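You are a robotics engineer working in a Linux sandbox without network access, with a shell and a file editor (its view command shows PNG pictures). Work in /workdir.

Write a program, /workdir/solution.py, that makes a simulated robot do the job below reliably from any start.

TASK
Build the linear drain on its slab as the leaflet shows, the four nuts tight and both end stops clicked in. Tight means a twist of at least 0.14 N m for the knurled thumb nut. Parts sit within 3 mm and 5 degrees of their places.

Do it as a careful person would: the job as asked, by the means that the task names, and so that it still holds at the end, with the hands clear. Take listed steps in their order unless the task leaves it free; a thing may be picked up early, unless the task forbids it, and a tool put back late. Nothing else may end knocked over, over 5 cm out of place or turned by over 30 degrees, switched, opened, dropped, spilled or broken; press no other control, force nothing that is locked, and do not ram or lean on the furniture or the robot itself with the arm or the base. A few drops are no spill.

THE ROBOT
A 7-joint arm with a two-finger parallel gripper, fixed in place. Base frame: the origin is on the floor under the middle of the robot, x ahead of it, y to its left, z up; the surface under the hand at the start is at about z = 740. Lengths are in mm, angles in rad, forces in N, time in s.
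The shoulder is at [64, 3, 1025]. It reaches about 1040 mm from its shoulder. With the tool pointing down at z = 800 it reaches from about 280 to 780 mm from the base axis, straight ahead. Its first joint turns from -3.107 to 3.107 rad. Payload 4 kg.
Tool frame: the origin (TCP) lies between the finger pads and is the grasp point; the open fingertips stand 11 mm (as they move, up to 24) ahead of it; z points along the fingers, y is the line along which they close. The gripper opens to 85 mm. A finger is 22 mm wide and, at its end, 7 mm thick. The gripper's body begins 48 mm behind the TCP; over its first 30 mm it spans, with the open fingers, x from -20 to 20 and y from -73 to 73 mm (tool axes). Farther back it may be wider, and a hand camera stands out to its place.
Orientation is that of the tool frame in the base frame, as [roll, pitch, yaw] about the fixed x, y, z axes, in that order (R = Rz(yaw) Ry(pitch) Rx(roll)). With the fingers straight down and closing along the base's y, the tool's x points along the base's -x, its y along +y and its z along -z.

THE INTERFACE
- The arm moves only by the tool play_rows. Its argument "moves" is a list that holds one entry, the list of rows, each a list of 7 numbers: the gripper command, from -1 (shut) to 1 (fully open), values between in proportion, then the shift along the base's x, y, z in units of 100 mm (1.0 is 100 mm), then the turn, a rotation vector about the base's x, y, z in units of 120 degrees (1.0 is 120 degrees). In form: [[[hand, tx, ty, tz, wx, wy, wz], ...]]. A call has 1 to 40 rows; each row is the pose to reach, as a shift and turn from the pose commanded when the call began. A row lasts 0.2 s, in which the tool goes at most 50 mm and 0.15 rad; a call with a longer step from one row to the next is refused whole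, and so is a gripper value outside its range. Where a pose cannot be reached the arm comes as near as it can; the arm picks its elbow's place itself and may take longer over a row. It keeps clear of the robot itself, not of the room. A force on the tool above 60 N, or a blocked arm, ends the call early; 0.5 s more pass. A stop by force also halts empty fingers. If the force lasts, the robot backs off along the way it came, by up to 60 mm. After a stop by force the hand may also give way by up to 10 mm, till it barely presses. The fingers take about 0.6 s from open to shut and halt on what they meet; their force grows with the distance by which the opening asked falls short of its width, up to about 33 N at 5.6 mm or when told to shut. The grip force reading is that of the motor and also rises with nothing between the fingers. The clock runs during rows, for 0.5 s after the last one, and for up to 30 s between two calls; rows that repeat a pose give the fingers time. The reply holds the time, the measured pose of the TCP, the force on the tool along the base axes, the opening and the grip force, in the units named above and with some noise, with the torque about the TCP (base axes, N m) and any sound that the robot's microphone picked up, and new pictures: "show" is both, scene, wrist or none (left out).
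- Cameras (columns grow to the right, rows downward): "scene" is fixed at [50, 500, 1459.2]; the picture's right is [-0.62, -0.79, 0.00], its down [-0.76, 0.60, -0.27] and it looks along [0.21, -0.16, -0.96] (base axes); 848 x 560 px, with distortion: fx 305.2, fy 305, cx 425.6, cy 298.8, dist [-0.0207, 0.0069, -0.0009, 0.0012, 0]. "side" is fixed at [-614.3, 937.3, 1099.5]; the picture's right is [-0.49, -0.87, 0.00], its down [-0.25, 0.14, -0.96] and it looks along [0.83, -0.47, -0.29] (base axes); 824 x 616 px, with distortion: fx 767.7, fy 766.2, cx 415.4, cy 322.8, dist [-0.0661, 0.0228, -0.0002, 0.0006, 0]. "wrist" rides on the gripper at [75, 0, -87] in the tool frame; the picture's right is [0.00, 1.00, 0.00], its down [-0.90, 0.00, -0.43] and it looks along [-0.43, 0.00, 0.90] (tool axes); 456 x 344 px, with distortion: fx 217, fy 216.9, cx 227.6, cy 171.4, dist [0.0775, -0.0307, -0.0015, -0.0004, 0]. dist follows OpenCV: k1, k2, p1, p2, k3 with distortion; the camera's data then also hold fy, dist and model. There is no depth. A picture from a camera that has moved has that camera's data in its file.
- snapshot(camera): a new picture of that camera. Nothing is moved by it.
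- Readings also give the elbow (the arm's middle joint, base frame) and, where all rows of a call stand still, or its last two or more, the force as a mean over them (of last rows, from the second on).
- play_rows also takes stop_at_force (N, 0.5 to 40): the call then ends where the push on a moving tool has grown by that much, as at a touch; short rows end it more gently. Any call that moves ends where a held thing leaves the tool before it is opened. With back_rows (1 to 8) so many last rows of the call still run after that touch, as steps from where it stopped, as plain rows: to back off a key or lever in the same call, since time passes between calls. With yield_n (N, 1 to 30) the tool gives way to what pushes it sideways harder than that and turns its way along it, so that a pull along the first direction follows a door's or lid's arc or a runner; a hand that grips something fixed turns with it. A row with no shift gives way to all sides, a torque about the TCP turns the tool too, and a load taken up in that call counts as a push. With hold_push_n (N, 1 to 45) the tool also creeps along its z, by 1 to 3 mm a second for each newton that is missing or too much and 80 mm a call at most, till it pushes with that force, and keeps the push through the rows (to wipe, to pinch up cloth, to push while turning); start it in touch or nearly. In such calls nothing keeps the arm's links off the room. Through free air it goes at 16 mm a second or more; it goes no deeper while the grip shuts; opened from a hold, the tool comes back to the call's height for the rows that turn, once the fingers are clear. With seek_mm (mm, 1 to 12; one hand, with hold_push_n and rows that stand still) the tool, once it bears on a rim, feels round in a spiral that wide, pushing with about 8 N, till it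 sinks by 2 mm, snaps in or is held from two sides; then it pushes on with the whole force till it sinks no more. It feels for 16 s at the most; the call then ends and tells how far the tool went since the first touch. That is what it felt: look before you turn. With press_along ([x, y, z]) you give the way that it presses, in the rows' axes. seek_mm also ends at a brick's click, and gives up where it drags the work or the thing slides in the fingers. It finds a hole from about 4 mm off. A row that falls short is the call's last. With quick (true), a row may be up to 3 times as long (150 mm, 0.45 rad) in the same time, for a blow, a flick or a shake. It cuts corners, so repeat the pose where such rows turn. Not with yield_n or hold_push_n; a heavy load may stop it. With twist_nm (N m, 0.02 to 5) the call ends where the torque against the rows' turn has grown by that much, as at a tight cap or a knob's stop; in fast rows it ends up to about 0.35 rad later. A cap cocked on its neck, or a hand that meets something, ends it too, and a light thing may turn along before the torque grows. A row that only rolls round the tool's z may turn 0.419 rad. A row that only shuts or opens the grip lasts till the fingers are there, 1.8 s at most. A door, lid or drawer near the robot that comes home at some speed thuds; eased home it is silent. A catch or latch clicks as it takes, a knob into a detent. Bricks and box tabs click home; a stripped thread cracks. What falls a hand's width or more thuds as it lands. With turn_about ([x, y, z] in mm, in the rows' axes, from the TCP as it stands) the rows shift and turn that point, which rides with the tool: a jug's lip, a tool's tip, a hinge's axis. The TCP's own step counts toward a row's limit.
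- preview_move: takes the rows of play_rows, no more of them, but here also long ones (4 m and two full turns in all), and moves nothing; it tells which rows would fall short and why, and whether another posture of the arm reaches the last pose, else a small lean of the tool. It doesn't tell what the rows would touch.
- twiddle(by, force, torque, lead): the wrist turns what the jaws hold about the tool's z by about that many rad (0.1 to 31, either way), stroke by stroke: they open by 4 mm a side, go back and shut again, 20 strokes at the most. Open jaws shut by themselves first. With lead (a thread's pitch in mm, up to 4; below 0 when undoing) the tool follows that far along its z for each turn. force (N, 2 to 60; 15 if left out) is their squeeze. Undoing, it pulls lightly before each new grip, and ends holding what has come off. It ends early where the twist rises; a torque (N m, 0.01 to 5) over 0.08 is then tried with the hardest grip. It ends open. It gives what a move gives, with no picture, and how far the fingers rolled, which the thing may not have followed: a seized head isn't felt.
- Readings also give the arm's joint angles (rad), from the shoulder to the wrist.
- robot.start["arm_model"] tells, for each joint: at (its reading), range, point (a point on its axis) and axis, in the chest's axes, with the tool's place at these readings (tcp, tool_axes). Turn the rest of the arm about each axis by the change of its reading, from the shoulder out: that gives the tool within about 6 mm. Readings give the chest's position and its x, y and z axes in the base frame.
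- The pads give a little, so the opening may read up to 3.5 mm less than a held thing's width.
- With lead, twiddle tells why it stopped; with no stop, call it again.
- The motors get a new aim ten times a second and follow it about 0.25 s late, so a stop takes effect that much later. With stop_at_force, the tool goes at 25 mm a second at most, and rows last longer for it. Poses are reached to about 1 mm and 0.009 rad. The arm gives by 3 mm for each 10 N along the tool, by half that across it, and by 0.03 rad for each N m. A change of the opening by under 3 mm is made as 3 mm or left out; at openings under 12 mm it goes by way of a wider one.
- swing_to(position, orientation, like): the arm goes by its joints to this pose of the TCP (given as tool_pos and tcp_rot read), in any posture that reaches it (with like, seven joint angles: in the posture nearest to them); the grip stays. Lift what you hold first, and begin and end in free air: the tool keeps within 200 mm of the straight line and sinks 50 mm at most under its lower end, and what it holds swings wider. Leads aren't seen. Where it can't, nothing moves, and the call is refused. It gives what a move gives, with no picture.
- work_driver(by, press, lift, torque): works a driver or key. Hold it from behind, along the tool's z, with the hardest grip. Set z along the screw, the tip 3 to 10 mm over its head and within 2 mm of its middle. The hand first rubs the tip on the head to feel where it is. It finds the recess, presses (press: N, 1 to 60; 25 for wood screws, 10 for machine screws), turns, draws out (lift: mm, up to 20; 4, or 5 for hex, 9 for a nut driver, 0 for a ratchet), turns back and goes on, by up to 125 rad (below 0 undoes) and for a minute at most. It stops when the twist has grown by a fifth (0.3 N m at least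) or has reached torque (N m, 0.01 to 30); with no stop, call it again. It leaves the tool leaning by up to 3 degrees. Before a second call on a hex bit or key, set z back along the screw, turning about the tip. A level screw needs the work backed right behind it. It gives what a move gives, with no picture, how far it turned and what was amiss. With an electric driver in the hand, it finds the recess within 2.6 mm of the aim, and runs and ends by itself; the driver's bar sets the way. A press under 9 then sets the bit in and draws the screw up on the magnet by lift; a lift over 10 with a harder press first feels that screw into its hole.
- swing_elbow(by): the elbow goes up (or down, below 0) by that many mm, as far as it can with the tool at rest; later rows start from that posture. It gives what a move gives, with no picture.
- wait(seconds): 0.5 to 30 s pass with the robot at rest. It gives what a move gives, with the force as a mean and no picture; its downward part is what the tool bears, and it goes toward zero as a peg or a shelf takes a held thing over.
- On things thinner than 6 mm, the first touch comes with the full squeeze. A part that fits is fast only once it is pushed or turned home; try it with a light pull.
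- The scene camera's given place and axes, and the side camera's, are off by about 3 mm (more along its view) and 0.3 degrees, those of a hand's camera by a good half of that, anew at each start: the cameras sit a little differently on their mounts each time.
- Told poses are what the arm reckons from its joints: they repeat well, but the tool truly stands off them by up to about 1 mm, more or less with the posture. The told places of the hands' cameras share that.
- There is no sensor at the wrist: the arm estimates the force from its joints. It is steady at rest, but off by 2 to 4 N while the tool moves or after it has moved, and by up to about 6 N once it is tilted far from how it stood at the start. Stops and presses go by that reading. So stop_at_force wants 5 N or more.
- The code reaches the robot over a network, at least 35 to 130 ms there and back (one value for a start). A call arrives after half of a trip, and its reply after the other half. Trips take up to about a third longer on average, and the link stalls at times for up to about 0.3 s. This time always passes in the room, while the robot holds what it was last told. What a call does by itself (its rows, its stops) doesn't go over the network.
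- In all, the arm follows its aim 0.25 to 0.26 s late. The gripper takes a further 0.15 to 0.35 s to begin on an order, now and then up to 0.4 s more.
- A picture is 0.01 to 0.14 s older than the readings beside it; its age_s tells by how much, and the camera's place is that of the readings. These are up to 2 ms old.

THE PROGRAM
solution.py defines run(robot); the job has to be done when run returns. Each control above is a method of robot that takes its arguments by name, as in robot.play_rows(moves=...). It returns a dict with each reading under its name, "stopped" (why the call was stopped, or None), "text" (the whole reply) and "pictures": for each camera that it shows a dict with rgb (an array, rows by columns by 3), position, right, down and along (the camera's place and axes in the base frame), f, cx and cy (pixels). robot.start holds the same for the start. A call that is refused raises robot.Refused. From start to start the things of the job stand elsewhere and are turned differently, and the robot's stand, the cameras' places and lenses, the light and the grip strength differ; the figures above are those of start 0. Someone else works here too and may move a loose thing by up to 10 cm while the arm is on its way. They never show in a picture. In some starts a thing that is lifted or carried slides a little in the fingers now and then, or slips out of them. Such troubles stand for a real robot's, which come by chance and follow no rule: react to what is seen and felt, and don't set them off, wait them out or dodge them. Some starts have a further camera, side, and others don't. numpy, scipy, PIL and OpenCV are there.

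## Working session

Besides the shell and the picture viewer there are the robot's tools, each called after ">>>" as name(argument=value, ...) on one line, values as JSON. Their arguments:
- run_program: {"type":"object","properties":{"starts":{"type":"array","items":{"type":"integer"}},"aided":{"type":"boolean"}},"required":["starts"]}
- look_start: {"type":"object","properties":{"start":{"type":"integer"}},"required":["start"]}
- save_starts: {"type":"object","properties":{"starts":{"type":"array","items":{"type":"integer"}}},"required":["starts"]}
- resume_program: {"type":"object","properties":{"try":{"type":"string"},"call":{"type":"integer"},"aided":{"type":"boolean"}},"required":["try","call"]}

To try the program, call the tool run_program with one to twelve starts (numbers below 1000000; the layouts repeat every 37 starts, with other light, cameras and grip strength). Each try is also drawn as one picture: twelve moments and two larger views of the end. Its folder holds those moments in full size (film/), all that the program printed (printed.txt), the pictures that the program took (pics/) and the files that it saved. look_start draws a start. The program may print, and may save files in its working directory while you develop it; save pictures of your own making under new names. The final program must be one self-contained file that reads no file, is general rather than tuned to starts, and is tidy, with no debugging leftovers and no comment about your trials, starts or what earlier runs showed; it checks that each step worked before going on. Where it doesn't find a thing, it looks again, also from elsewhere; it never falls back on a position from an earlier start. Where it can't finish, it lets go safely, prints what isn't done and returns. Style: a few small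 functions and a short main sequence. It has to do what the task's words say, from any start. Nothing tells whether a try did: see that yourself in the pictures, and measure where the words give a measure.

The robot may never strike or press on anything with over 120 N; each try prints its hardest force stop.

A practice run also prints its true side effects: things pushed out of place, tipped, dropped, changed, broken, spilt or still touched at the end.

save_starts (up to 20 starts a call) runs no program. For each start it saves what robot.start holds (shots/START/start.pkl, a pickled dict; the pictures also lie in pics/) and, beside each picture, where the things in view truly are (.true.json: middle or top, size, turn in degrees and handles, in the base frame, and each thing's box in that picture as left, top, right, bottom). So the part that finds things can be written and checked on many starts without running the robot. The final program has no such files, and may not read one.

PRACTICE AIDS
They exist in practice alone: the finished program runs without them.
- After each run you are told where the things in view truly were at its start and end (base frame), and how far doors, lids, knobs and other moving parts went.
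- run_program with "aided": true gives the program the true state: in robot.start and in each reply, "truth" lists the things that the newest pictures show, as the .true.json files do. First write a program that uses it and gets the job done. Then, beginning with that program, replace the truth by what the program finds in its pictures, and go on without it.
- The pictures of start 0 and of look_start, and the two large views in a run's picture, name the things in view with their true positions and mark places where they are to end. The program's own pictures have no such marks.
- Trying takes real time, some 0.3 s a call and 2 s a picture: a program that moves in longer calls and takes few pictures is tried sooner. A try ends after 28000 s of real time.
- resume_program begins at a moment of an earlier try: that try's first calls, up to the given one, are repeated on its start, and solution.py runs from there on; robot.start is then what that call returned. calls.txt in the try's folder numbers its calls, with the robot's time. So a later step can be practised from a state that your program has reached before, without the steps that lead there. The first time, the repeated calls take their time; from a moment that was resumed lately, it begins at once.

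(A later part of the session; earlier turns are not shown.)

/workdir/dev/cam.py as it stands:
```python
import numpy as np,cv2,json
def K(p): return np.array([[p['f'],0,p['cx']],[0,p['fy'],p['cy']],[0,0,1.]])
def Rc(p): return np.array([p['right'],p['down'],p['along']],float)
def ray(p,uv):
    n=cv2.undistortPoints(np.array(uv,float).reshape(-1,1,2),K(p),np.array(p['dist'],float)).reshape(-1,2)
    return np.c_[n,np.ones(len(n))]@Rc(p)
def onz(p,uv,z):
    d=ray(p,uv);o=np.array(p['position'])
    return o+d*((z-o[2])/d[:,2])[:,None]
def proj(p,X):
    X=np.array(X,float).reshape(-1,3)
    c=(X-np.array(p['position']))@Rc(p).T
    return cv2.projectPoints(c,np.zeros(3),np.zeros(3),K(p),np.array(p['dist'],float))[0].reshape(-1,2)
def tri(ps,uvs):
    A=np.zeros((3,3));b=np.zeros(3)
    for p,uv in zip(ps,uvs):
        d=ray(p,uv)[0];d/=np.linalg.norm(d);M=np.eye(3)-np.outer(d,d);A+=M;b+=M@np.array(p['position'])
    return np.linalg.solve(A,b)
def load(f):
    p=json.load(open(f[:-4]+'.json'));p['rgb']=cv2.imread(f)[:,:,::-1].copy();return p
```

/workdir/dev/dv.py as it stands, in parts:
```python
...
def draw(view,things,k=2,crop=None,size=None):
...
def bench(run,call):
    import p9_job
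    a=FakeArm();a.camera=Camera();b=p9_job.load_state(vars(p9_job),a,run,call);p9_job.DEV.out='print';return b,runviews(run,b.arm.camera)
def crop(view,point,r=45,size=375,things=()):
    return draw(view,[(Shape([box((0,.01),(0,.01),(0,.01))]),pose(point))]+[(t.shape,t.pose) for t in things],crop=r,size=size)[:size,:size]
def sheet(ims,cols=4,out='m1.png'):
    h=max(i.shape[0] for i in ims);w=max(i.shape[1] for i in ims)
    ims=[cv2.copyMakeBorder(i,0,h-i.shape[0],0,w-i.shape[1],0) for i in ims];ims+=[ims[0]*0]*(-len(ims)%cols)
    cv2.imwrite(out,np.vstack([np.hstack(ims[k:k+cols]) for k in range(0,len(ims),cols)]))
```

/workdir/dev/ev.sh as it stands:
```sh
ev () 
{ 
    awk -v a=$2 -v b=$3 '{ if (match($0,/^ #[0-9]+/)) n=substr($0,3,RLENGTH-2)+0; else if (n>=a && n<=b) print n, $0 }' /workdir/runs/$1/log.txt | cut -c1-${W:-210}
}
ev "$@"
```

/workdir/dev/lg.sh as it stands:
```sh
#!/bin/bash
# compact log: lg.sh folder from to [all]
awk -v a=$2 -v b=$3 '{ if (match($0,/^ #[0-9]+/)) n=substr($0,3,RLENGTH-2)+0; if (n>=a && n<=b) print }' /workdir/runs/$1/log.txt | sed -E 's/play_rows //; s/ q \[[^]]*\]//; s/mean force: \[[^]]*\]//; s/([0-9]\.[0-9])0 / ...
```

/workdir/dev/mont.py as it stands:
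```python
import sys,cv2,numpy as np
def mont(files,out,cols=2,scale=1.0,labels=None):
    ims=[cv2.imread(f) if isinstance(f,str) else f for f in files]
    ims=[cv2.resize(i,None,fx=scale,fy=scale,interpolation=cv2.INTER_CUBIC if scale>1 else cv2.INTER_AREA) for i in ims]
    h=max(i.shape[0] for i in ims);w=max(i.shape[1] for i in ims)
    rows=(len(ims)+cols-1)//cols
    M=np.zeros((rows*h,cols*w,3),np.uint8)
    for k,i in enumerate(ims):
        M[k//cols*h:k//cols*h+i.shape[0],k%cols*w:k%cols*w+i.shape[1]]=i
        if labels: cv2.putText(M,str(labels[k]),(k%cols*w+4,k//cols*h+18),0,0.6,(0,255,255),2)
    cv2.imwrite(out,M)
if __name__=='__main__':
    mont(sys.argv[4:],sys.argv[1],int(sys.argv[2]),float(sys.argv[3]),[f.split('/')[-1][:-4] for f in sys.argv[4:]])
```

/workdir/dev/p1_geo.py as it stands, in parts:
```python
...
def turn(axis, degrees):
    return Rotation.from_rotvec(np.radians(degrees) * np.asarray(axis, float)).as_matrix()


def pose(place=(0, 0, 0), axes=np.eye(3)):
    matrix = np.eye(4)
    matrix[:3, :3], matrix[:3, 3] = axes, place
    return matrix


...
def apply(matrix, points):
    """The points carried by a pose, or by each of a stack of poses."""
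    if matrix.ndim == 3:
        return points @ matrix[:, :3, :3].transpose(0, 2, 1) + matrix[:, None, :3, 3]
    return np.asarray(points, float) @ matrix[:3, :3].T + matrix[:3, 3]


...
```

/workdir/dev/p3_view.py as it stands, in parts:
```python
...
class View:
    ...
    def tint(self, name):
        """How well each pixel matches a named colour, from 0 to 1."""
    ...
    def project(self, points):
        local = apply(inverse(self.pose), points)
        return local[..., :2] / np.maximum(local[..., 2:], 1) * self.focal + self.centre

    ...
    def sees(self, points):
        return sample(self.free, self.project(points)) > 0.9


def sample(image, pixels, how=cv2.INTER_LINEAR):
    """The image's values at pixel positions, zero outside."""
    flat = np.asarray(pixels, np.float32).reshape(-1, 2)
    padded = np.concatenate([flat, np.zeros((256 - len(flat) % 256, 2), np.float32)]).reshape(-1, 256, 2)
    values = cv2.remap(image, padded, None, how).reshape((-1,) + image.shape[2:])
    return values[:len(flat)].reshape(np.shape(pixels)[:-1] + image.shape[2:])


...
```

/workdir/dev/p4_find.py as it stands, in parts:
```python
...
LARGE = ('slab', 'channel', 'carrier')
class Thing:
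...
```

View /workdir/dev/m1.png

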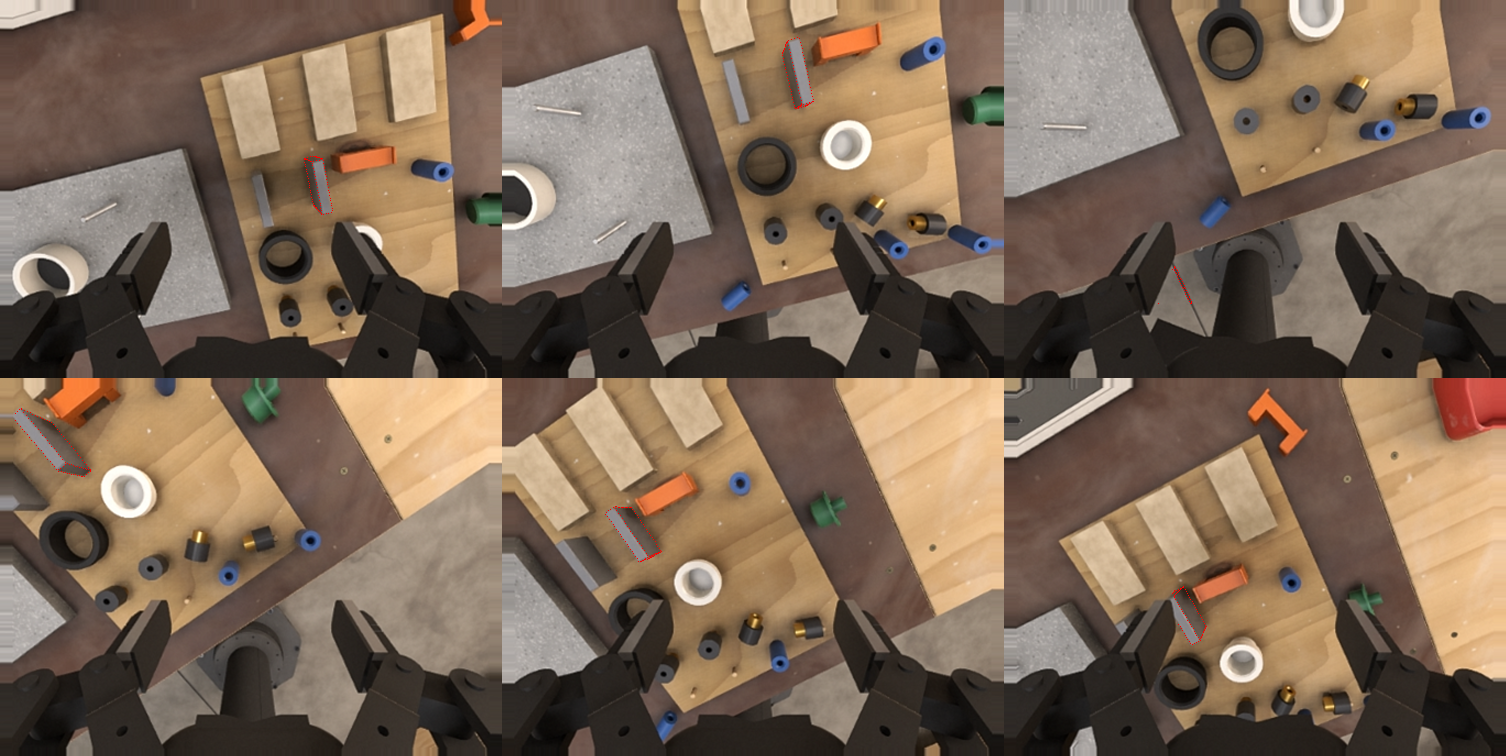

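```bash
cd /workdir/dev; cat > t40.py <<'E'
from dv import *
from p9_job import *
def front_edge(views, slab):
    ys = np.arange(-400, -120, 3)
    points = apply(slab.pose, np.array([[(x, y, -20) for x in range(-450, 451, 10)] for y in ys]).reshape(-1,3)).reshape(len(ys),-1,3)
    jumps, counts = 0, 0
    for view in views:
        colour, seen = np.log(sample(view.rgb, view.project(points)).clip(0) + 20), view.sees(points)
        both = seen[2:] & seen[:-2]
        jumps += (np.linalg.norm(colour[2:] - colour[:-2], axis=2).clip(0, 0.4) * both).sum(1)
        counts += both.sum(1)
    p=jumps / (counts + 20);k=p.argmax();q=p.copy();q[max(0,k-4):k+5]=0
    return ys[1:-1][k],round(p.max(),2),ys[1:-1][q.argmax()],round(q.max(),2)
for d in sorted(sum((glob.glob(f'/workdir/runs/{a}*') for a in sys.argv[1:]),[])):
    run=d.split('/')[-1];first=sorted(glob.glob(d+'/state*.pkl'))
    if not first: continue
    c0=int(first[0][-8:-4]);b,V=bench(run,c0);cs=[c for c in sorted(V) if c<=c0]
    print(run[9:],*front_edge([V[c] for c in cs[:1]+cs[7:9]],b.slab),'/',*front_edge([V[c] for c in cs[:1]+cs[7:]],b.slab),end=' | ')
E
python3 t40.py 020 021 022
```

```text
75 -220 0.28 -205 0.12 / -220 0.3 -181 0.14 | 76 -220 0.3 -181 0.12 / -220 0.32 -181 0.15 | 77 -220 0.3 -187 0.15 / -220 0.31 -184 0.15 | 78 -220 0.27 -157 0.15 / -220 0.28 -181 0.14 | 79 -217 0.27 -187 0.15 / -217 0.28 -181 0.18 | 80 -220 0.31 -190 0.14 / -220 0.33 -181 0.16 | 81 -217 0.27 -202 0.14 / -217 0.29 -178 0.15 | 82 -217 0.28 -166 0.11 / -217 0.3 -178 0.14 | 83 -220 0.26 -190 0.16 / -217 0.29 -190 0.17 | 84 -220 0.3 -169 0.13 / -220 0.31 -178 0.15 | 85 -220 0.32 -178 0.19 / -220 0.32 -178 0.19 | 86 -220 0.25 -190 0.12 / -217 0.28 -124 0.14 | 87 -217 0.28 -166 0.11 / -217 0.31 -193 0.14 | 88 -217 0.31 -196 0.14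 / -217 0.33 -157 0.14 | 89 -220 0.3 -205 0.11 / -220 0.32 -181 0.16 | 90 -220 0.3 -157 0.16 / -220 0.32 -157 0.14 | 91 -217 0.27 -175 0.14 / -217 0.27 -181 0.16 | 92 -220 0.26 -178 0.12 / -217 0.27 -178 0.17 | 93 -220 0.33 -178 0.1 / -220 0.33 -181 0.16 | 94 -220 0.33 -181 0.14 / -220 0.34 -181 0.14 | 95 -220 0.28 -193 0.13 / -220 0.3 -181 0.17 | 96 -220 0.29 -205 0.13 / -220 0.31 -181 0.14 | 97 -220 0.27 -205 0.14 / -217 0.29 -178 0.14 | 98 -217 0.27 -181 0.13 / -217 0.3 -187 0.14 | 100 -220 0.27 -193 0.14 / -220 0.27 -181 0.15 | 101 -217 0.3 -178 0.18 / -220 0.31 -181 0.19 | 102 -220 0.27 -178 0.18 / -220 0.28 -178 0.19 | 103 -220 0.28 -196 0.14 / -220 0.3 -178 0.16 | 104 -220 0.24 -202 0.12 / -217 0.24 -175 0.15 | 105 -217 0.24 -163 0.16 / -217 0.26 -178 0.14 | 106 -217 0.3 -166 0.12 / -220 0.32 -190 0.14 | 107 -220 0.3 -190 0.13 / -220 0.32 -178 0.14 | 108 -217 0.26 -157 0.14 / -220 0.27 -181 0.14 | 109 -220 0.33 -154 0.13 / -220 0.34 -178 0.13 | 110 -217 0.28 -178 0.18 / -220 0.31 -178 0.19 | 99 -217 0.32 -175 0.16 / -217 0.33 -175 0.17 | 
```

```bash
cd /workdir/dev; W=190 bash ev.sh 022_start110 470 700 | grep -v -e found -e heard -e relocated| sed -E 's/z\[-?0\. -?0\. 1\.\] //' | head -120
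```

```text
470 refit <bridge [562.7 259.7 766.4] x134.7 s0.90> [-0.07 0.59 -0.06 -0. 0. -0.06]
470 refit <bridge [562.9 259.4 766.4] x134.6 s0.94> [0.2 -0.36 -0.07 0. -0. -0.11]
476 held bridge [0.24 0.02 -0.63 0.44] 0.80 [0.24 0.02 -0.63 0.44] 0.80
476 host [-0.07 0.3 0.06 -0.] 0.70 1314.42
478 lowered [0.16 0.68 0.44]
482 inspected bridge [0.13 -0.16 0.01 -0.37] 1.05
485 pressed 0.56
486 STATE 486 built 15 loose 5 cpu 77
488 refit <bridge [309.4 219.2 761.5] z[-0.01 -0.28 0.96] x164.6 s0.91> [0.74 0.34 1.29 -1.32 -0.12 0.47]
488 building <bridge [309.4 219.2 761.5] z[-0.01 -0.28 0.96] x164.6 s0.91> 1.70 30 30 73.44 44.83
490 refit <bridge [309.7 218.6 760.8] z[-0.06 -0.29 0.95] x164.7 s1.00> [0.32 -0.64 -0.66 0.55 -3.14 0.04]
490 refit <bridge [309.8 219. 761.7] z[-0.06 -0.3 0.95] x164.6 s1.00> [0.1 0.43 0.83 0.59 -0.12 -0.09]
495 MISHAP the bridge is not in the fingers
501 inspected bridge [-0.34 -0.26 -0.02 -0.15] 0.41
503 inspected bridge [0.31 0.42 -0.01 0.12] 0.43
509 refit <bridge [282.3 331.6 754.4] x140.8 s0.39> [0.58 -1.33 0. 0. 0. -1.]
509 NO GRASP <bridge [282.3 331.6 754.4] x140.8 s0.39>
511 refit <bridge [274.8 334.5 754.4] x162.1 s0.79> [0.38 -0.04 0.01 -0. 0. -1.24]
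511 building <bridge [274.8 334.5 754.4] x162.1 s0.79> 0.75 26 30 72.07 44.83
513 refit <bridge [276.7 335.6 754.4] x156.0 s0.62> [1.94 1.13 -0. 0. -0. -6.05]
513 refit <bridge [277.1 336.3 754.4] x156.0 s0.65> [0.39 0.65 -0. -0. 0. -0.01]
519 held bridge [0.91 0.03 0.11 0.27] 0.60 [0.37 0.03 -0.49 11.08] 0.59
519 host [-0.41 0.04 0.01 0.01] 0.70 1301.11
521 lowered [0.83 1.21 1.46]
525 inspected bridge [-0.04 -1.03 -0. -1.09] 0.74
528 pressed 18.52
529 short [-1.3 -1.4 3.3]
529 MISHAP the bridge is not fast in its seat
533 refit <bridge [205.6 573.4 809.9] x-45.5 s0.79> [0.53 0.86 0.12 -0.12 0.04 0.71]
533 building <bridge [205.6 573.4 809.9] x-45.5 s0.79> 0.70 30 30 44.46 44.84
535 refit <bridge [206. 573.4 809.9] x-47.0 s0.62> [0.36 -0.01 -0. 0. -0. -1.5]
535 refit <bridge [205.8 573.4 809.9] x-46.5 s0.72> [-0.21 0.01 -0.02 -0. 0. 0.58]
541 held bridge [-0.9 0.04 -0.52 0.62] 0.45 [0.58 0.11 1.69 10.92] 0.72
541 host [-0.14 0.05 -0.04 0.03] 0.69 1309.06
543 lowered [-0.26 0.31 3.46]
547 inspected bridge [0.75 0.07 0. -1.13] 0.74
550 pressed 18.76
551 MISHAP the bridge is not fast in its seat
555 refit <bridge [205.2 574. 809.9] x-46.4 s0.78> [-0.52 0.31 0.13 -0.12 0.04 -0.12]
555 building <bridge [205.2 574. 809.9] x-46.4 s0.78> 0.84 30 30 43.61 44.87
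557 refit <bridge [205.5 573.8 809.9] x-46.4 s0.62> [0.3 -0.13 -0.01 0. -0. -0.02]
557 refit <bridge [205.3 574. 809.9] x-46.3 s0.74> [-0.23 0.13 -0.01 -0. 0. 0.11]
563 held bridge [-0.82 -0.02 -0.66 0.68] 0.43 [3.01 -0.08 -0.5 15.6] 0.72
563 host [0.12 -0.09 -0.17 -0.02] 0.70 1312.96
565 lowered [0.16 0.04 0.38]
569 inspected bridge [-0.15 -0.06 0.01 1.92] 0.74
572 pressed 16.32
573 MISHAP the bridge is not fast in its seat
577 refit <bridge [204.6 574.4 809.7] x-43.4 s0.74> [-0.35 0.98 0.1 -0.12 0.04 -0.14]
577 building <bridge [204.6 574.4 809.7] x-43.4 s0.74> 2.20 30 30 46.63 44.84
579 refit <bridge [204.8 574.6 809.7] x-44.1 s0.61> [0.15 0.16 0. 0. -0. -0.78]
579 refit <bridge [204.7 574.6 809.7] x-43.8 s0.71> [-0.08 -0.06 -0.03 -0. 0. 0.32]
585 held bridge [0.87 -0.02 0.61 0.11] 0.42 [0.59 -0.04 -0.11 11.23] 0.70
585 host [-0.01 -0.31 0. 0.03] 0.73 1308.93
587 lowered [0.31 0.02 1.65]
591 inspected bridge [0.47 0.45 -0.02 -1.68] 0.78
594 pressed 18.52
595 MISHAP the bridge is not fast in its seat
599 refit <bridge [205.5 574. 811.3] z[0. 0.04 1.] x-46.3 s0.85> [-0. 0.38 1.78 -2.61 0.17 0.53]
599 building <bridge [205.5 574. 811.3] z[0. 0.04 1.] x-46.3 s0.85> 1.20 30 30 43.69 44.87
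601 refit <bridge [205.8 573.9 809.7] x-47.7 s0.60> [0.26 -0.13 -1.63 2.49 -0.15 -1.37]
601 MISHAP the bridge has moved
605 inspected bridge [0.14 0.73 0. -1.46] 0.76
608 pressed 18.62
615 refit <bridge [205.9 573.4 809.7] x-45.6 s0.79> [0.67 -0.52 0.12 -0.12 0.04 0.98]
615 building <bridge [205.9 573.4 809.7] x-45.6 s0.79> 2.76 30 30 44.39 44.87
617 refit <bridge [206.1 572.9 809.7] x-47.0 s0.64> [0.23 -0.52 -0. 0. -0. -1.37]
617 refit <bridge [206.2 572.9 809.7] x-47.3 s0.71> [0.05 0.06 0.02 -0. 0. -0.27]
623 held bridge [-0.58 0.07 -0.68 0.62] 0.46 [0.75 0.07 1.16 10.4] 0.71
623 host [0.23 0.5 0.01 -0.04] 0.71 1317.53
625 lowered [-0.05 -0. 4.25]
626 sought [-0.95 -0. -2.95]
630 inspected bridge [-0.09 0.35 -0.03 -0.41] 0.76
631 short [0.92 1.56 -3.31]
632 short [1.02 1.66 -3.11]
634 pressed 19.71
635 MISHAP the bridge is not fast in its seat
639 refit <bridge [205.9 573.6 809.7] x-45.2 s0.78> [0.68 -0.46 0.17 -0.12 0.04 0.42]
639 building <bridge [205.9 573.6 809.7] x-45.2 s0.78> 1.95 30 30 44.84 44.83
641 refit <bridge [206.4 573.2 809.7] x-45.7 s0.64> [0.44 -0.38 -0.02 0. -0. -0.53]
641 refit <bridge [206.3 573.2 809.7] x-46.3 s0.70> [-0.07 -0.01 -0.01 -0. 0. -0.58]
647 held bridge [-0.38 0.09 -0.35 0.24] 0.38 [0.23 0.07 2.18 12.92] 0.62
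647 host [0.06 -0.03 0.13 -0.05] 0.74 1304.90
649 lowered [0.27 -0.26 4.22]
650 sought [-2.63 -1.76 -1.38]
654 inspected bridge [0.85 0.37 0.02 -1.76] 0.75
655 short [1.13 0.97 -3.58]
658 pressed 19.28
659 short [-0.25 0.7 3.05]
659 MISHAP the bridge is not fast in its seat
663 refit <bridge [205.7 574.9 809.9] x-46.5 s0.75> [-0.62 0.8 0.11 -0.12 0.04 0.48]
663 building <bridge [205.7 574.9 809.9] x-46.5 s0.75> 2.03 30 30 43.49 44.78
665 refit <bridge [205.9 576.2 809.8] x-44.4 s0.55> [0.17 1.26 -0.01 0. -0. 2.09]
665 MISHAP the bridge has moved
669 inspected bridge [-0.77 -0.08 0.01 -0.99] 0.75
670 short [1.73 1.27 -3.48]
671 short [2.23 1.27 -3.08]
673 pressed 18.98
674 short [-0.25 1.4 4.4]
680 refit <bridge [204. 574.6 809.8] x-49.7 s0.75> [-0.64 0.93 0.11 -0.12 0.05 -3.45]
680 building <bridge [204. 574.6 809.8] x-49.7 s0.75> 2.90 30 30 40.31 44.78
682 refit <bridge [203.3 575.3 809.9] x-46.9 s0.60> [-0.74 0.76 0. 0. -0. 2.77]
682 refit <bridge [203.5 575.3 809.9] x-46.4 s0.67> [0.17 -0.03 0.01 -0. 0. 0.52]
688 held bridge [-0.66 -0.03 0.26 1.92] 0.64 [-0.08 0. -2.07 8.88] 0.67
688 host [-0.16 -0.32 0.08 -0.01] 0.70 1316.86
690 lowered [-0.4 0.27 1.03]
694 inspected bridge [0.12 0.62 0.03 0.31] 0.75
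697 pressed 18.60
698 short [-1.8 -0.9 3.25]
698 MISHAP the bridge is not fast in its seat
```

```bash
cd /workdir/dev; grep -n -A14 "^ #507 " /workdir/runs/022_start110/log.txt | grep found | cut -c1-150;  W=190 bash ev.sh 022_start110 503 512 | grep found; cat > t41.py <<'E'
from dv import *
from p9_job import *
b,V=bench('022_start110',486)
ims=[crop(V[488],(309.4,219.2,761.5),55)]
for c in (505,507,509,511,513): ims.append(crop(V[c],(276,335,754),55))
for c in (519,525,533,535,541,599): ims.append(crop(V[c],(205.6,573.4,815+20*(c in(519,541))),55))
sheet(ims,4)
E
python3 t41.py
```

```text
803-found bridge [275.56 325.03 756.63] 0.41 <bridge [281.8 332.9 754.4] z[-0. 0. 1.] x141.8 s0.65>
804-found bridge [279.06 346.03 756.63] 0.11 <bridge [280.1 354. 774.7] z[0. -0. 1.] x145.7 s0.65>
808-found bridge [278.85 345.56 756.63] 0.39 <bridge [274.4 334.5 754.4] z[-0. -0. 1.] x163.3 s0.77>
507 found bridge [275.56 325.03 756.63] 0.41 <bridge [281.8 332.9 754.4] z[-0. 0. 1.] x141.8 s0.65>
507 found bridge [279.06 346.03 756.63] 0.11 <bridge [280.1 354. 774.7] z[0. -0. 1.] x145.7 s0.65>
509 found bridge [278.85 345.56 756.63] 0.39 <bridge [274.4 334.5 754.4] z[-0. -0. 1.] x163.3 s0.77>
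```

View /workdir/dev/m1.png

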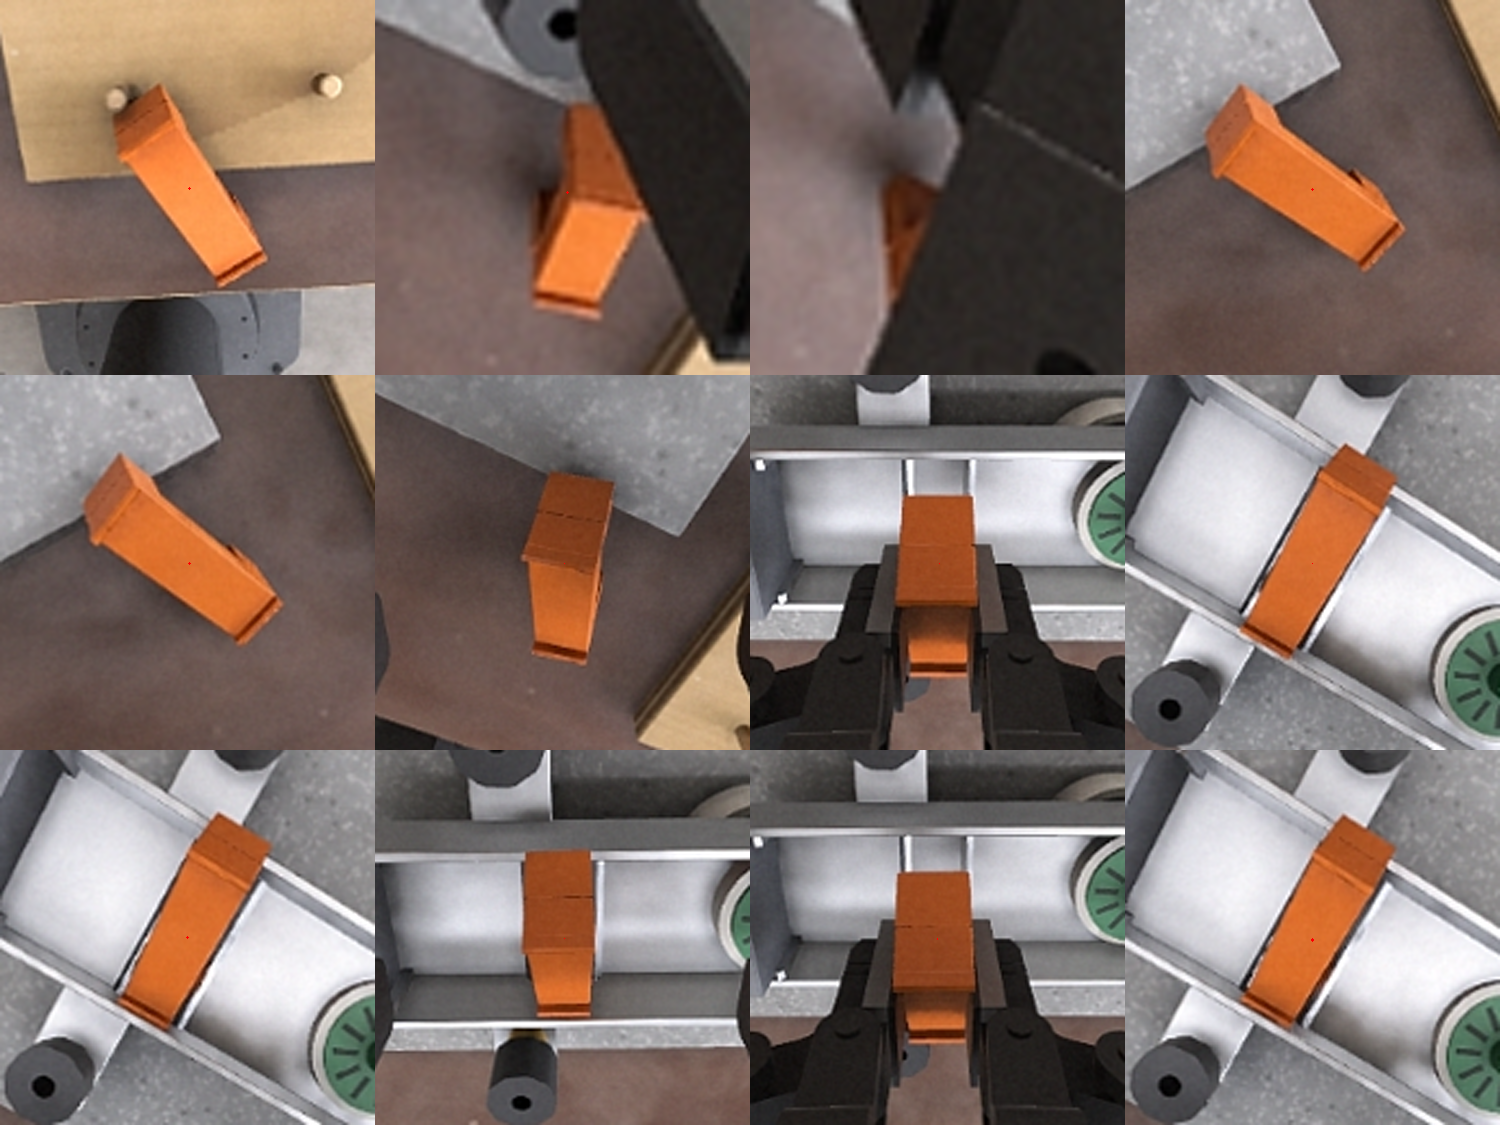

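```bash
cd /workdir/dev; W=200 bash ev.sh 022_start108 460 680 | grep -v -e heard | sed -E 's/z\[-?0\. -?0\. 1\.\] //' | head -90;  W=200 bash ev.sh 022_start99 318 335 
```

```text
465 held bridge [0.01 0.07 0.77 0.] 0.67 [0.01 0.07 0.77 0.] 0.67
465 host [0.48 0.37 -0.08 0.] 0.74 1342.26
467 lowered [-0.34 -0.1 -0.52]
471 inspected bridge [0.15 0.11 0.01 0.29] 0.93
474 pressed 0.87
475 STATE 475 built 16 loose 4 cpu 96
477 refit <carrier [570. 579.9 744.7] x139.2 s0.40> [0.81 0.37 -0. 0. 0. -0.]
477 refit <strip [542.1 463.5 758.1] x45.1 s0.85> [0.84 -0.16 -0.14 -0. 0. -0.03]
477 found carrier [431.99 506.27 769.03] 0.45 <carrier [541.5 604.4 744.7] x139.2 s0.42>
477 found carrier [436.59 727.07 748.66] 0.26 <carrier [466.3 681.8 744.7] x131.8 s0.43>
477 found carrier [707.99 437.27 748.66] 0.18 <carrier [662.6 502.6 744.7] x140.3 s0.48>
477 found carrier [372.19 602.87 769.03] 0.13 <carrier [387.9 587.5 790.4] x135.2 s0.69>
477 found carrier [634.39 497.07 748.66] 0.05 <carrier [662.6 502.6 744.7] x140.3 s0.48>
477 NO GRASP <carrier [570. 579.9 744.7] x139.2 s0.40>
489 found carrier [456.25 660.35 748.66] 0.24 <carrier [585.9 564.3 744.6] x139.2 s0.71>
489 found carrier [681.65 462.55 748.66] 0.21 <carrier [660.2 499.4 744.6] x138.9 s0.73>
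489 found carrier [548.25 -11.25 748.66] 0.16 <carrier [484.1 30.1 744.7] x135.4 s0.45>
489 found carrier [180.25 352.15 748.66] 0.15 <carrier [154.4 357.4 744.7] x135.3 s0.53>
489 found carrier [571.25 554.55 748.66] 0.09 <carrier [644.4 513.2 744.6] x138.9 s0.74>
489 found carrier [341.25 195.75 748.66] 0.08 <carrier [426.1 87.3 744.7] x135.1 s0.45>
489 found carrier [621.85 186.55 748.66] 0.06 <carrier [513.8 73. 744.7] x45.2 s0.30>
489 found carrier [115.85 416.55 748.66] 0.04 <carrier [110.1 401.4 744.7] x135.1 s0.52>
491 refit <strip [541.9 463. 758.1] x45.1 s0.92> [-0.19 -0.46 -0.01 0. -0. -0.01]
491 refit <strip [595.1 410.2 758.1] x45.2 s0.96> [0.65 -0.63 -0.09 -0. 0. 0.06]
491 refit <carrier [649. 515.7 744.7] x139.2 s0.53> [4.55 2.44 0.05 -0. 0. 0.22]
491 found carrier [727.17 419.07 748.66] 0.16 <carrier [660.2 506. 744.7] x139.2 s0.57>
491 found carrier [483.37 626.07 748.66] 0.10 <carrier [540.5 604.7 744.7] x139.2 s0.48>
491 found carrier [658.17 478.87 748.66] 0.06 <carrier [683.2 486.1 744.7] x139.2 s0.57>
491 NO GRASP <carrier [649. 515.7 744.7] x139.2 s0.53>
503 found carrier [640.25 494.75 748.66] 0.21 <carrier [609.1 542.6 744.7] x139.1 s0.80>
503 found carrier [350.45 186.55 748.66] 0.15 <carrier [392.3 120.5 744.7] x135.1 s0.49>
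503 found carrier [552.85 -15.85 748.66] 0.14 <carrier [494.4 19.4 744.7] x135.5 s0.42>
503 found carrier [134.25 398.15 748.66] 0.10 <carrier [127.7 383.3 744.7] x135.3 s0.54>
503 found carrier [451.65 651.15 748.66] 0.07 <carrier [373.8 545.5 814.6] x135.8 s0.48>
503 found carrier [198.65 333.75 748.66] 0.06 <carrier [108.8 402. 744.7] x135.2 s0.54>
503 found carrier [631.05 214.15 748.66] 0.05 <carrier [527.6 86.7 744.7] x45.2 s0.30>
505 refit <strip [542.1 463.4 758.1] x45.1 s0.96> [0.19 0.37 0. -0. 0. -0.06]
505 refit <carrier [611.6 546.2 744.7] x140.3 s0.41> [2.48 3.6 0.03 0. 0. 1.22]
505 found carrier [441.37 491.02 769.03] 0.38 <carrier [383.1 430.2 765.] x45.8 s0.64>
505 found carrier [717.37 426.62 748.66] 0.15 <carrier [722.5 453.1 744.8] x139.4 s0.62>
505 found carrier [450.57 661.22 748.66] 0.14 <carrier [544.7 601.3 744.7] x139.2 s0.42>
505 found carrier [413.77 573.82 748.66] 0.04 <carrier [449. 683.9 744.7] x139.3 s0.42>
505 NO GRASP <carrier [611.6 546.2 744.7] x140.3 s0.41>
517 found carrier [456.25 660.35 748.66] 0.25 <carrier [585.7 564.1 744.6] x139.2 s0.71>
517 found carrier [677.05 462.55 748.66] 0.22 <carrier [640.4 516.4 744.6] x139.0 s0.75>
517 found carrier [548.25 -11.25 748.66] 0.16 <carrier [484.3 30.4 744.7] x135.4 s0.43>
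517 found carrier [184.85 347.55 748.66] 0.16 <carrier [110.2 401.7 744.7] x135.2 s0.54>
517 found carrier [345.85 191.15 748.66] 0.09 <carrier [402.7 111.3 744.7] x135.0 s0.46>
517 found carrier [575.85 549.95 748.66] 0.09 <carrier [643.4 513.8 744.6] x139.0 s0.75>
517 found carrier [120.45 411.95 748.66] 0.06 <carrier [110.7 401.2 744.7] x135.2 s0.53>
517 found carrier [483.85 62.35 748.66] 0.05 <carrier [498.7 16.1 744.7] x135.5 s0.43>
519 refit <strip [541.9 463.2 758.1] x45.2 s0.96> [-0.18 -0.19 0. 0. -0. 0.08]
519 refit <strip [595.1 410.3 758.1] x44.9 s0.93> [0.06 0.05 0.02 0. -0. -0.23]
519 refit <carrier [645.1 519. 744.6] x139.1 s0.52> [4.63 2.66 0.01 -0. 0. 0.17]
519 found carrier [686.47 454.65 748.66] 0.17 <carrier [741.2 494.1 744.7] x139.2 s0.47>
519 found carrier [451.87 477.65 748.66] 0.08 <carrier [552.5 594.5 744.7] x139.2 s0.46>
519 found carrier [479.47 629.45 748.66] 0.05 <carrier [541.5 604. 744.7] x139.2 s0.50>
519 NO GRASP <carrier [645.1 519. 744.6] x139.1 s0.52>
531 found carrier [456.25 655.75 748.66] 0.24 <carrier [542.3 601.8 744.7] x139.2 s0.70>
531 found carrier [677.05 462.55 748.66] 0.21 <carrier [636.1 520.3 744.6] x139.0 s0.77>
531 found carrier [543.65 -6.65 748.66] 0.16 <carrier [475.5 38.5 744.7] x135.4 s0.44>
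531 found carrier [184.85 347.55 748.66] 0.15 <carrier [113.5 398. 744.7] x135.3 s0.52>
531 found carrier [341.25 195.75 748.66] 0.09 <carrier [430.1 83.2 744.7] x135.0 s0.44>
531 found carrier [580.45 545.35 748.66] 0.08 <carrier [645. 512.6 744.6] x138.9 s0.76>
531 found carrier [120.45 411.95 748.66] 0.06 <carrier [113.7 397.8 744.7] x135.3 s0.52>
531 found carrier [621.85 186.55 748.66] 0.06 <carrier [515.5 74.7 744.7] x45.2 s0.30>
533 refit <strip [542. 463.4 758.1] x45.3 s0.98> [0.02 0.2 0. -0. 0. 0.11]
533 refit <strip [595.1 410.5 758.1] x45.2 s0.90> [-0.08 0.2 -0. -0. 0. 0.29]
533 refit <carrier [639.5 524. 744.6] x139.1 s0.52> [3.36 3.63 -0. -0. 0. 0.15]
533 found carrier [446.27 477.98 769.03] 0.17 <carrier [559.5 601. 744.7] x132.0 s0.42>
533 found carrier [722.27 422.78 748.66] 0.15 <carrier [647. 517.4 744.6] x139.1 s0.52>
533 found carrier [473.87 634.38 748.66] 0.07 <carrier [526.3 617.2 744.7] x139.2 s0.48>
533 NO GRASP <carrier [639.5 524. 744.6] x139.1 s0.52>
545 found carrier [626.45 508.55 748.66] 0.20 <carrier [610.1 541.5 744.7] x139.2 s0.77>
545 found carrier [543.65 -6.65 748.66] 0.16 <carrier [469.6 43.6 744.7] x135.4 s0.43>
545 found carrier [230.85 306.15 748.66] 0.15 <carrier [165.2 345.8 744.7] x135.5 s0.51>
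545 found carrier [318.25 218.75 748.66] 0.10 <carrier [384.3 128.2 744.7] x135.1 s0.47>
545 found carrier [598.85 186.55 748.66] 0.06 <carrier [501.3 61.3 744.7] x45.2 s0.31>
545 found carrier [129.65 402.75 748.66] 0.05 <carrier [120.9 389.3 744.7] x135.5 s0.54>
547 refit <strip [541.7 463.5 758.1] x45.1 s0.97> [-0.22 0.09 0. 0. -0. -0.19]
547 refit <carrier [611. 546.7 744.7] x140.2 s0.43> [0.86 5.2 0.02 0. -0. 1.]
547 found carrier [440.78 486.88 769.03] 0.36 <carrier [383.5 429.5 765.] x46.3 s0.63>
547 found carrier [716.78 427.08 748.66] 0.15 <carrier [721.9 453.4 744.7] x139.3 s0.65>
547 found carrier [449.98 661.68 748.66] 0.13 <carrier [544.5 601.6 744.7] x139.2 s0.43>
547 found carrier [413.18 574.28 748.66] 0.05 <carrier [465.6 669.7 744.7] x139.2 s0.43>
547 NO GRASP <carrier [611. 546.7 744.7] x140.2 s0.43>
559 found carrier [631.05 503.95 748.66] 0.20 <carrier [614.9 537.6 744.7] x139.3 s0.78>
559 found carrier [543.65 -6.65 748.66] 0.16 <carrier [473.3 40.1 744.7] x135.4 s0.43>
559 found carrier [341.25 195.75 748.66] 0.15 <carrier [409.9 102.8 744.7] x135.1 s0.48>
559 found carrier [129.65 402.75 748.66] 0.11 <carrier [122.9 388.2 744.7] x135.3 s0.54>
319 inspected trap [-0.3 0.42 -0.04 0.06] 0.67
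319 heard 
322 pressed 0.27
323 short [0.49 0.53 3.03]
323 STATE 323 built 13 loose 7 cpu 61
325 refit <sieve [701.4 150.6 767.3] z[0. -0. 1.] x59.6 s0.00> [0.12 -1.95 0.05 0. 0. 0.07]
325 refit <bridge [738.4 200.5 766.] z[0. -0. 1.] x53.0 s0.89> [0.27 0.1 -0.01 0. 0. 0.09]
325 found sieve [658.7 193.28 768.27] 0.41 <sieve [657.9 192.8 767.2] z[-0. -0. 1.] x-2.4 s0.82>
325 NO GRASP <sieve [701.4 150.6 767.3] z[0. -0. 1.] x59.6 s0.00>
327 refit <sieve [657.8 192.6 767.2] z[0. 0. 1.] x-2.4 s0.82> [-0.12 -0.19 -0. -0. 0. -0.05]
327 building <sieve [657.8 192.6 767.2] z[0. 0. 1.] x-2.4 s0.82> 0.02 26 26 12.59 59.87
329 refit <sieve [658. 192.5 767.2] z[-0. -0. 1.] x-1.6 s0.80> [0.21 -0.15 -0.02 0. -0. 0.81]
329 refit <sieve [657.9 192.5 767.2] z[0. 0. 1.] x-1.5 s0.86> [-0.09 0.05 -0.05 -0. 0. 0.09]
335 held sieve [-0.5 0.05 -0.04 0.94] 0.63 [-2.18 0.05 2.08 0.35] 0.66
335 host [0.12 0.01 -0.06 0.] 0.70 1597.24
```

```bash
cd /workdir/dev; W=200 bash ev.sh 022_start108 0 12 | grep -v -e heard | sed -E 's/z\[-?0\. -?0\. 1\.\] //' | head; W=200 bash ev.sh 022_start108 575 680 | grep -v -e heard -e found| sed -E 's/z\[-?0\. -?0\. 1\.\] //' | head -50; cat > t42.py <<'E'
from dv import *
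from p9_job import *
import copy
run='022_start108'
first=sorted(glob.glob(f'/workdir/runs/{run}/state*.pkl'));c0=int(first[0][-8:-4])
b,V=bench(run,c0);cs=sorted(V);ims=[]
for c in (cs[0],cs[7],cs[8]): ims.append(draw(V[c],[(t.shape,t.pose) for t in b.loose if t.kind in LARGE],1.1))
for c in (cs[0],cs[7],cs[8]): w=copy.copy(V[c]);w.rgb=np.dstack([V[c].tint('steel')]*3)*255;ims.append(draw(w,[],1.1))
sheet(ims,3)
E
python3 t42.py
```

```text
2 found slab [-78. 503.97 756.] 0.39 <slab [-94. 506.5 760.] x135.1 s0.46>
2 found slab [359. 503.97 756.] 0.36 <slab [291.7 563.1 760.] x135.1 s1.09>
575 refit <strip [542. 463.5 758.1] x45.3 s0.98> [0.07 0.31 -0.02 0. -0. 0.12]
575 refit <carrier [619.8 539.3 744.7] x140.2 s0.44> [1.59 3.96 0.04 0. 0. 1.26]
575 NO GRASP <carrier [619.8 539.3 744.7] x140.2 s0.44>
575 MISHAP there is no way to grip the carrier
577 relocated [0.25 -0.49 0.08 -0. -0. 0.03] 0.84
579 inspected carrier [2.11 -3.34 0.06 -0.04] 0.33
581 inspected carrier [-4.38 0.66 0.04 -0.02] 0.53
587 refit <carrier [140.5 727.3 757.4] x46.8 s0.77> [0.11 1.08 0.01 0. 0. -0.04]
587 building <carrier [140.5 727.3 757.4] x46.8 s0.77> 2.26 60 60 46.78 135.45
589 refit <carrier [140.8 727. 752.9] z[0.02 -0.02 1.] x46.6 s0.98> [0.31 -0.29 -4.5 1.28 1.23 -0.17]
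589 refit <carrier [140.3 727.4 757.4] x46.7 s0.78> [-0.44 0.36 4.5 -1.29 -1.23 0.05]
595 held carrier [0.08 0.16 -0.37 -2.05] 0.64 [-0.07 0.36 6.2 2.23] 0.71
595 host [0.17 0.2 -0.05 -0.06] 0.63 404.13
597 lowered [-0.09 0.2 6.25]
598 sought [6.11 -5.6 6.75]
599 short [1.59 0.9 5.75]
601 held carrier [1.2 -0.45 -3.47 -1.51] 0.80 [-0.87 0.3 6.07 -1.74] 0.68
601 host [0.01 0.3 -0.03 -0.] 0.66 416.12
603 lowered [0.07 1.22 9.44]
604 sought [-1.53 1.12 5.64]
607 held carrier [0.67 -0.15 -1.9 -0.2] 0.82 [-0.53 0.32 7. -2.2] 0.59
607 host [0.03 -0.05 -0.06 0.04] 0.64 408.13
609 lowered [-0.49 0.29 11.93]
610 sought [-0.89 -4.51 11.83]
611 MISHAP the carrier does not go into its seat
614 held carrier [-0.08 -0.02 0.29 1.92] 0.62 [0.15 0.19 5.31 3.18] 0.65
619 relocated [0.11 -0.24 0.07 -0. -0. 0.03] 0.85
621 refit <carrier [140.6 726.6 757.4] x46.3 s0.74> [0.27 -0.82 -0.02 0. 0. -0.33]
621 building <carrier [140.6 726.6 757.4] x46.3 s0.74> 2.35 60 60 46.34 135.43
623 refit <carrier [140.9 726.3 752.6] z[0.02 -0.02 1.] x46.2 s0.96> [0.27 -0.27 -4.8 1.29 1.26 -0.17]
623 refit <carrier [142. 728.3 757.4] x46.2 s0.76> [1.17 2.03 4.8 -1.29 -1.26 0.07]
629 held carrier [0.74 0. -2.86 1.22] 0.80 [1.29 -0.1 -1.07 0.8] 0.75
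629 host [0.39 -0.33 0.01 0.] 0.51 296.12
631 lowered [0.21 0.12 8.75]
632 sought [7.41 -5.08 8.55]
633 short [2.29 3.78 6.45]
635 held carrier [0.42 -0.42 -1.32 -1.2] 0.82 [0.86 -0.42 -1. -1.05] 0.82
635 host [-0.38 0.22 -0.03 -0.07] 0.61 412.13
637 lowered [-0.67 0.59 9.98]
638 sought [-3.77 1.59 4.98]
641 held carrier [0.66 -0.07 -2.36 0.03] 0.84 [-0.24 0.32 4.33 -1.42] 0.58
641 host [0.1 -0.03 -0.02 0.03] 0.63 408.13
643 lowered [0.11 -0.03 11.25]
644 sought [-3.09 -2.43 11.45]
645 MISHAP the carrier does not go into its seat
648 held carrier [-0.42 -0.26 1.33 0.49] 0.60 [0.15 0.38 7.42 0.45] 0.67
653 relocated [-0.08 -0.39 0.1 -0. -0. 0.04] 0.85
655 refit <carrier [140.5 726.4 757.4] x46.4 s0.76> [-1.58 -1.91 -0.02 0. 0. 0.13]
655 building <carrier [140.5 726.4 757.4] x46.4 s0.76> 2.47 60 60 46.36 135.38
657 refit <carrier [140.8 726. 753.3] z[0.03 -0.02 1.] x46.1 s0.97> [0.37 -0.41 -4.07 1.27 1.77 -0.27]
```

View /workdir/dev/m1.png

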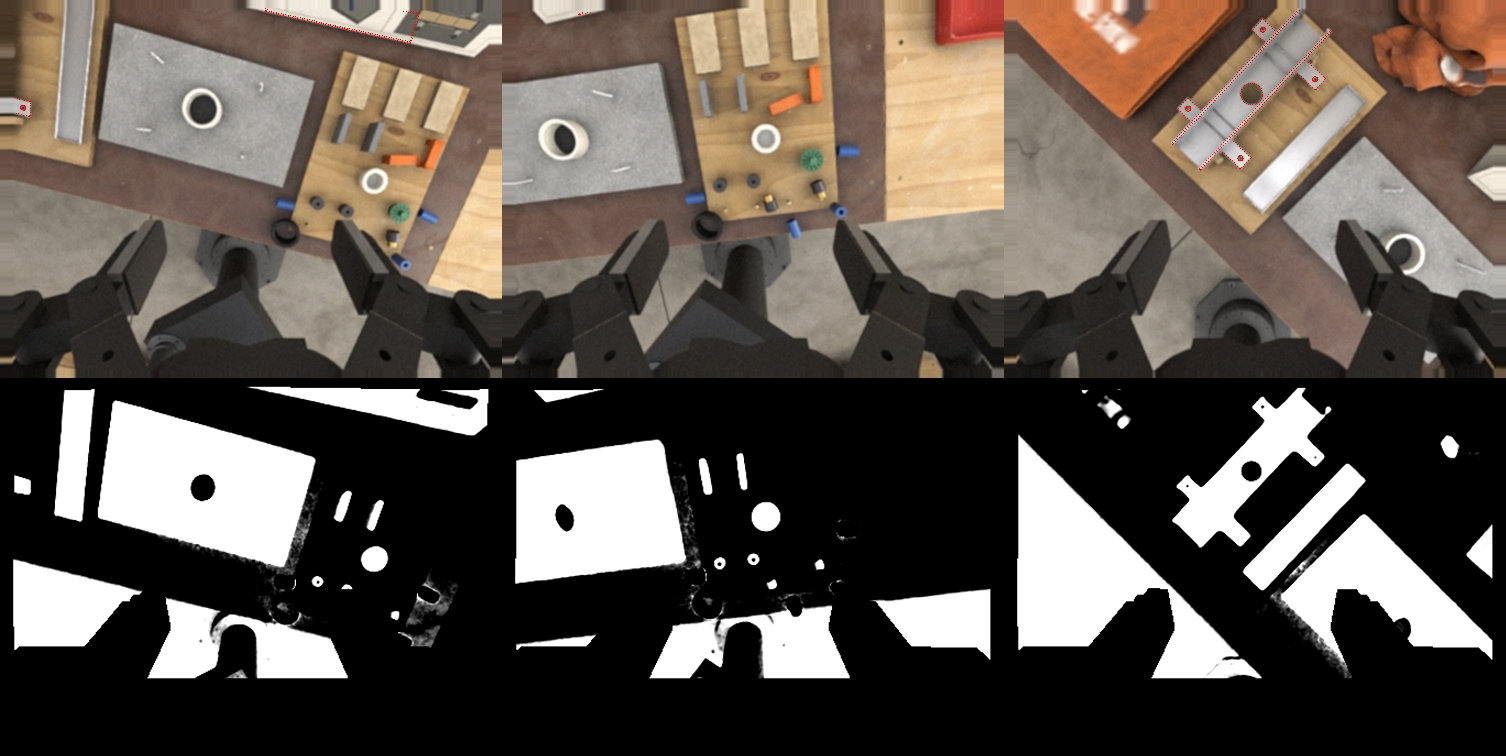

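```bash
cd /workdir/dev; W=200 bash ev.sh 022_start108 12 22 | grep -e carrier -e board | sed -E 's/z\[-?0\. -?0\. 1\.\] //' | head; W=200 bash ev.sh 022_start108 657 690 | grep -v -e heard -e found| sed -E 's/z\[-?0\. -?0\. 1\.\] //' | head -50; ./lg.sh 022_start108 590 600; cat > t43.py <<'E'
from dv import *
from p9_job import *
b,V=bench('022_start108',475)
t=Thing('carrier',pose((140.3,727.4,757.4),turn(Z,46.7)))
ims=[draw(V[c],[(t.shape,t.pose)],1.6) for c in (587,589)]+[draw(V[c],[],1.6) for c in (595,607)]
sheet(ims,2)
E
python3 t43.py
```

```text
19 board <board [512.1 328. 745.7] x45.2 s1.00> <board [510.4 326.7 745.7] z[-0. -0. 1.] x45.3 s1.00> 0.61
19 board <board [83.4 781.9 746.6] x46.7 s1.00> <board [81.3 781.6 746.6] z[-0. -0. 1.] x46.6 s1.00> 0.41
19 found carrier [493.05 301.55 760.6] 0.46 <carrier [376.4 427.6 765.] x47.3 s0.30>
19 found carrier [74.45 660.35 761.48] 0.44 <carrier [139.8 725.6 757.3] x46.7 s0.73>
19 found carrier [442.45 683.35 748.66] 0.40 <carrier [533.4 610.3 744.7] x139.2 s0.72>
19 found carrier [171.05 761.55 761.48] 0.28 <carrier [139.8 725.7 757.3] x46.7 s0.73>
19 found carrier [723.05 425.75 748.66] 0.12 <carrier [630.4 526.7 744.7] x139.2 s0.63>
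19 found carrier [506.85 609.75 748.66] 0.12 <carrier [569.2 579.5 744.7] x139.2 s0.76>
19 found carrier [529.85 7.15 748.66] 0.12 <carrier [556.3 -38.9 744.7] x135.4 s0.39>
19 found carrier [79.05 453.35 748.66] 0.11 <carrier [27.1 486.4 744.7] x135.2 s0.53>
657 refit <carrier [140.8 726. 753.3] z[0.03 -0.02 1.] x46.1 s0.97> [0.37 -0.41 -4.07 1.27 1.77 -0.27]
657 refit <carrier [140.6 726.5 757.3] x46.2 s0.77> [-0.29 0.47 4.02 -1.27 -1.77 0.14]
663 held carrier [0.39 -0.27 -3.28 1.07] 0.80 [0.33 -0.26 -2.94 1.33] 0.79
663 host [-0.36 -0.24 0.04 0.09] 0.62 300.13
665 lowered [-0.07 -0.03 5.42]
666 sought [-1.37 -1.23 4.22]
669 held carrier [0.07 -0.11 -0.47 0.28] 0.76 [0.07 -0.11 -0.47 0.28] 0.76
669 host [-0.04 -0.03 0.04 -0.04] 0.55 340.14
671 lowered [-0.26 -0.03 5.75]
672 sought [-1.06 -0.63 3.55]
676 inspected carrier [0.15 -0.26 -0.32 0.22] 0.89
679 pressed 0.67
683 pressed 0.19
684 STATE 684 built 17 loose 3 cpu 244
686 refit <strip [594.3 410.1 758.] x45.2 s0.97> [-0.71 -0.21 -0.07 -0. 0. 0.15]
686 refit <strip [647.6 357.3 758.] x45.2 s1.10> [-0.15 -0.74 -0.11 -0. -0. 0.07]
686 building <strip [647.6 357.3 758.] x45.2 s1.10> 0.34 53 53 45.23 135.64
688 refit <strip [647.8 357. 758.] x45.3 s1.00> [0.18 -0.25 -0.04 0. 0. 0.07]
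688 refit <strip [647.7 357.1 758.] x45.2 s1.07> [-0.1 0.12 -0.03 -0. -0. -0.11]
 #590 t2073.2 [136.3 723.5 792.8] F [0.4 -1.5 0.6] w 60.5 g 0.0  
 #591 {'stop_at_force': 8} t2074.9 [136.6 722.8 776.4] F [0.4 -0.3 0.4] w 60.5 g 0.1 
 #592 t2076.5 [136.5 723.1 776.7] F [1.1 -0.7 0.9] w 45.6 g 23.0  
 #593 t2077.8 [136.1 723.3 792.5] F [1.3 -1. -1.2] w 45.6 g 22.6 
 #594 t2083.4 [295.3 554.6 857.8] F [0.4 0.5 1.3] w 45.6 g 22.7 
held carrier [0.08 0.16 -0.37 -2.05] 0.64 [-0.07 0.36 6.2 2.23] 0.71
host [0.17 0.2 -0.05 -0.06] 0.63 404.13
 #596 t2085.3 [295.1 555.2 854.7] F [-1.9 0.5 -1.2] w 45.6 g 23.0 
 #597 {'stop_at_force': 6} t2087.3 [295.6 554.8 847.7] F [0.5 -0.5 0.7] w 45.6 g 22.4 stopped in row 7: the force on the tool changed by as much as was asked STOP
lowered [-0.09 0.2 6.25]
 #598 {'hold_push_n': 10, 'seek_mm': 3, 'press_along': [0, 0, -1]} t2093.8 [301.8 549. 848.2] F [-1.3 -1.5 8.4] w 45.6 g 22.9  | the tool went since the first touch: [6.4, -5.8, 0.4] 
sought [6.11 -5.6 6.75]
 #599 t2095.2 [294.1 553.7 854.7] F [0.7 0.4 -1.] w 45.6 g 22.8 
short [1.59 0.9 5.75]
 #600 t2097.0 [296.2 555. 857.6] F [-0.1 0.4 -0.4] w 45.6 g 23.3  
```

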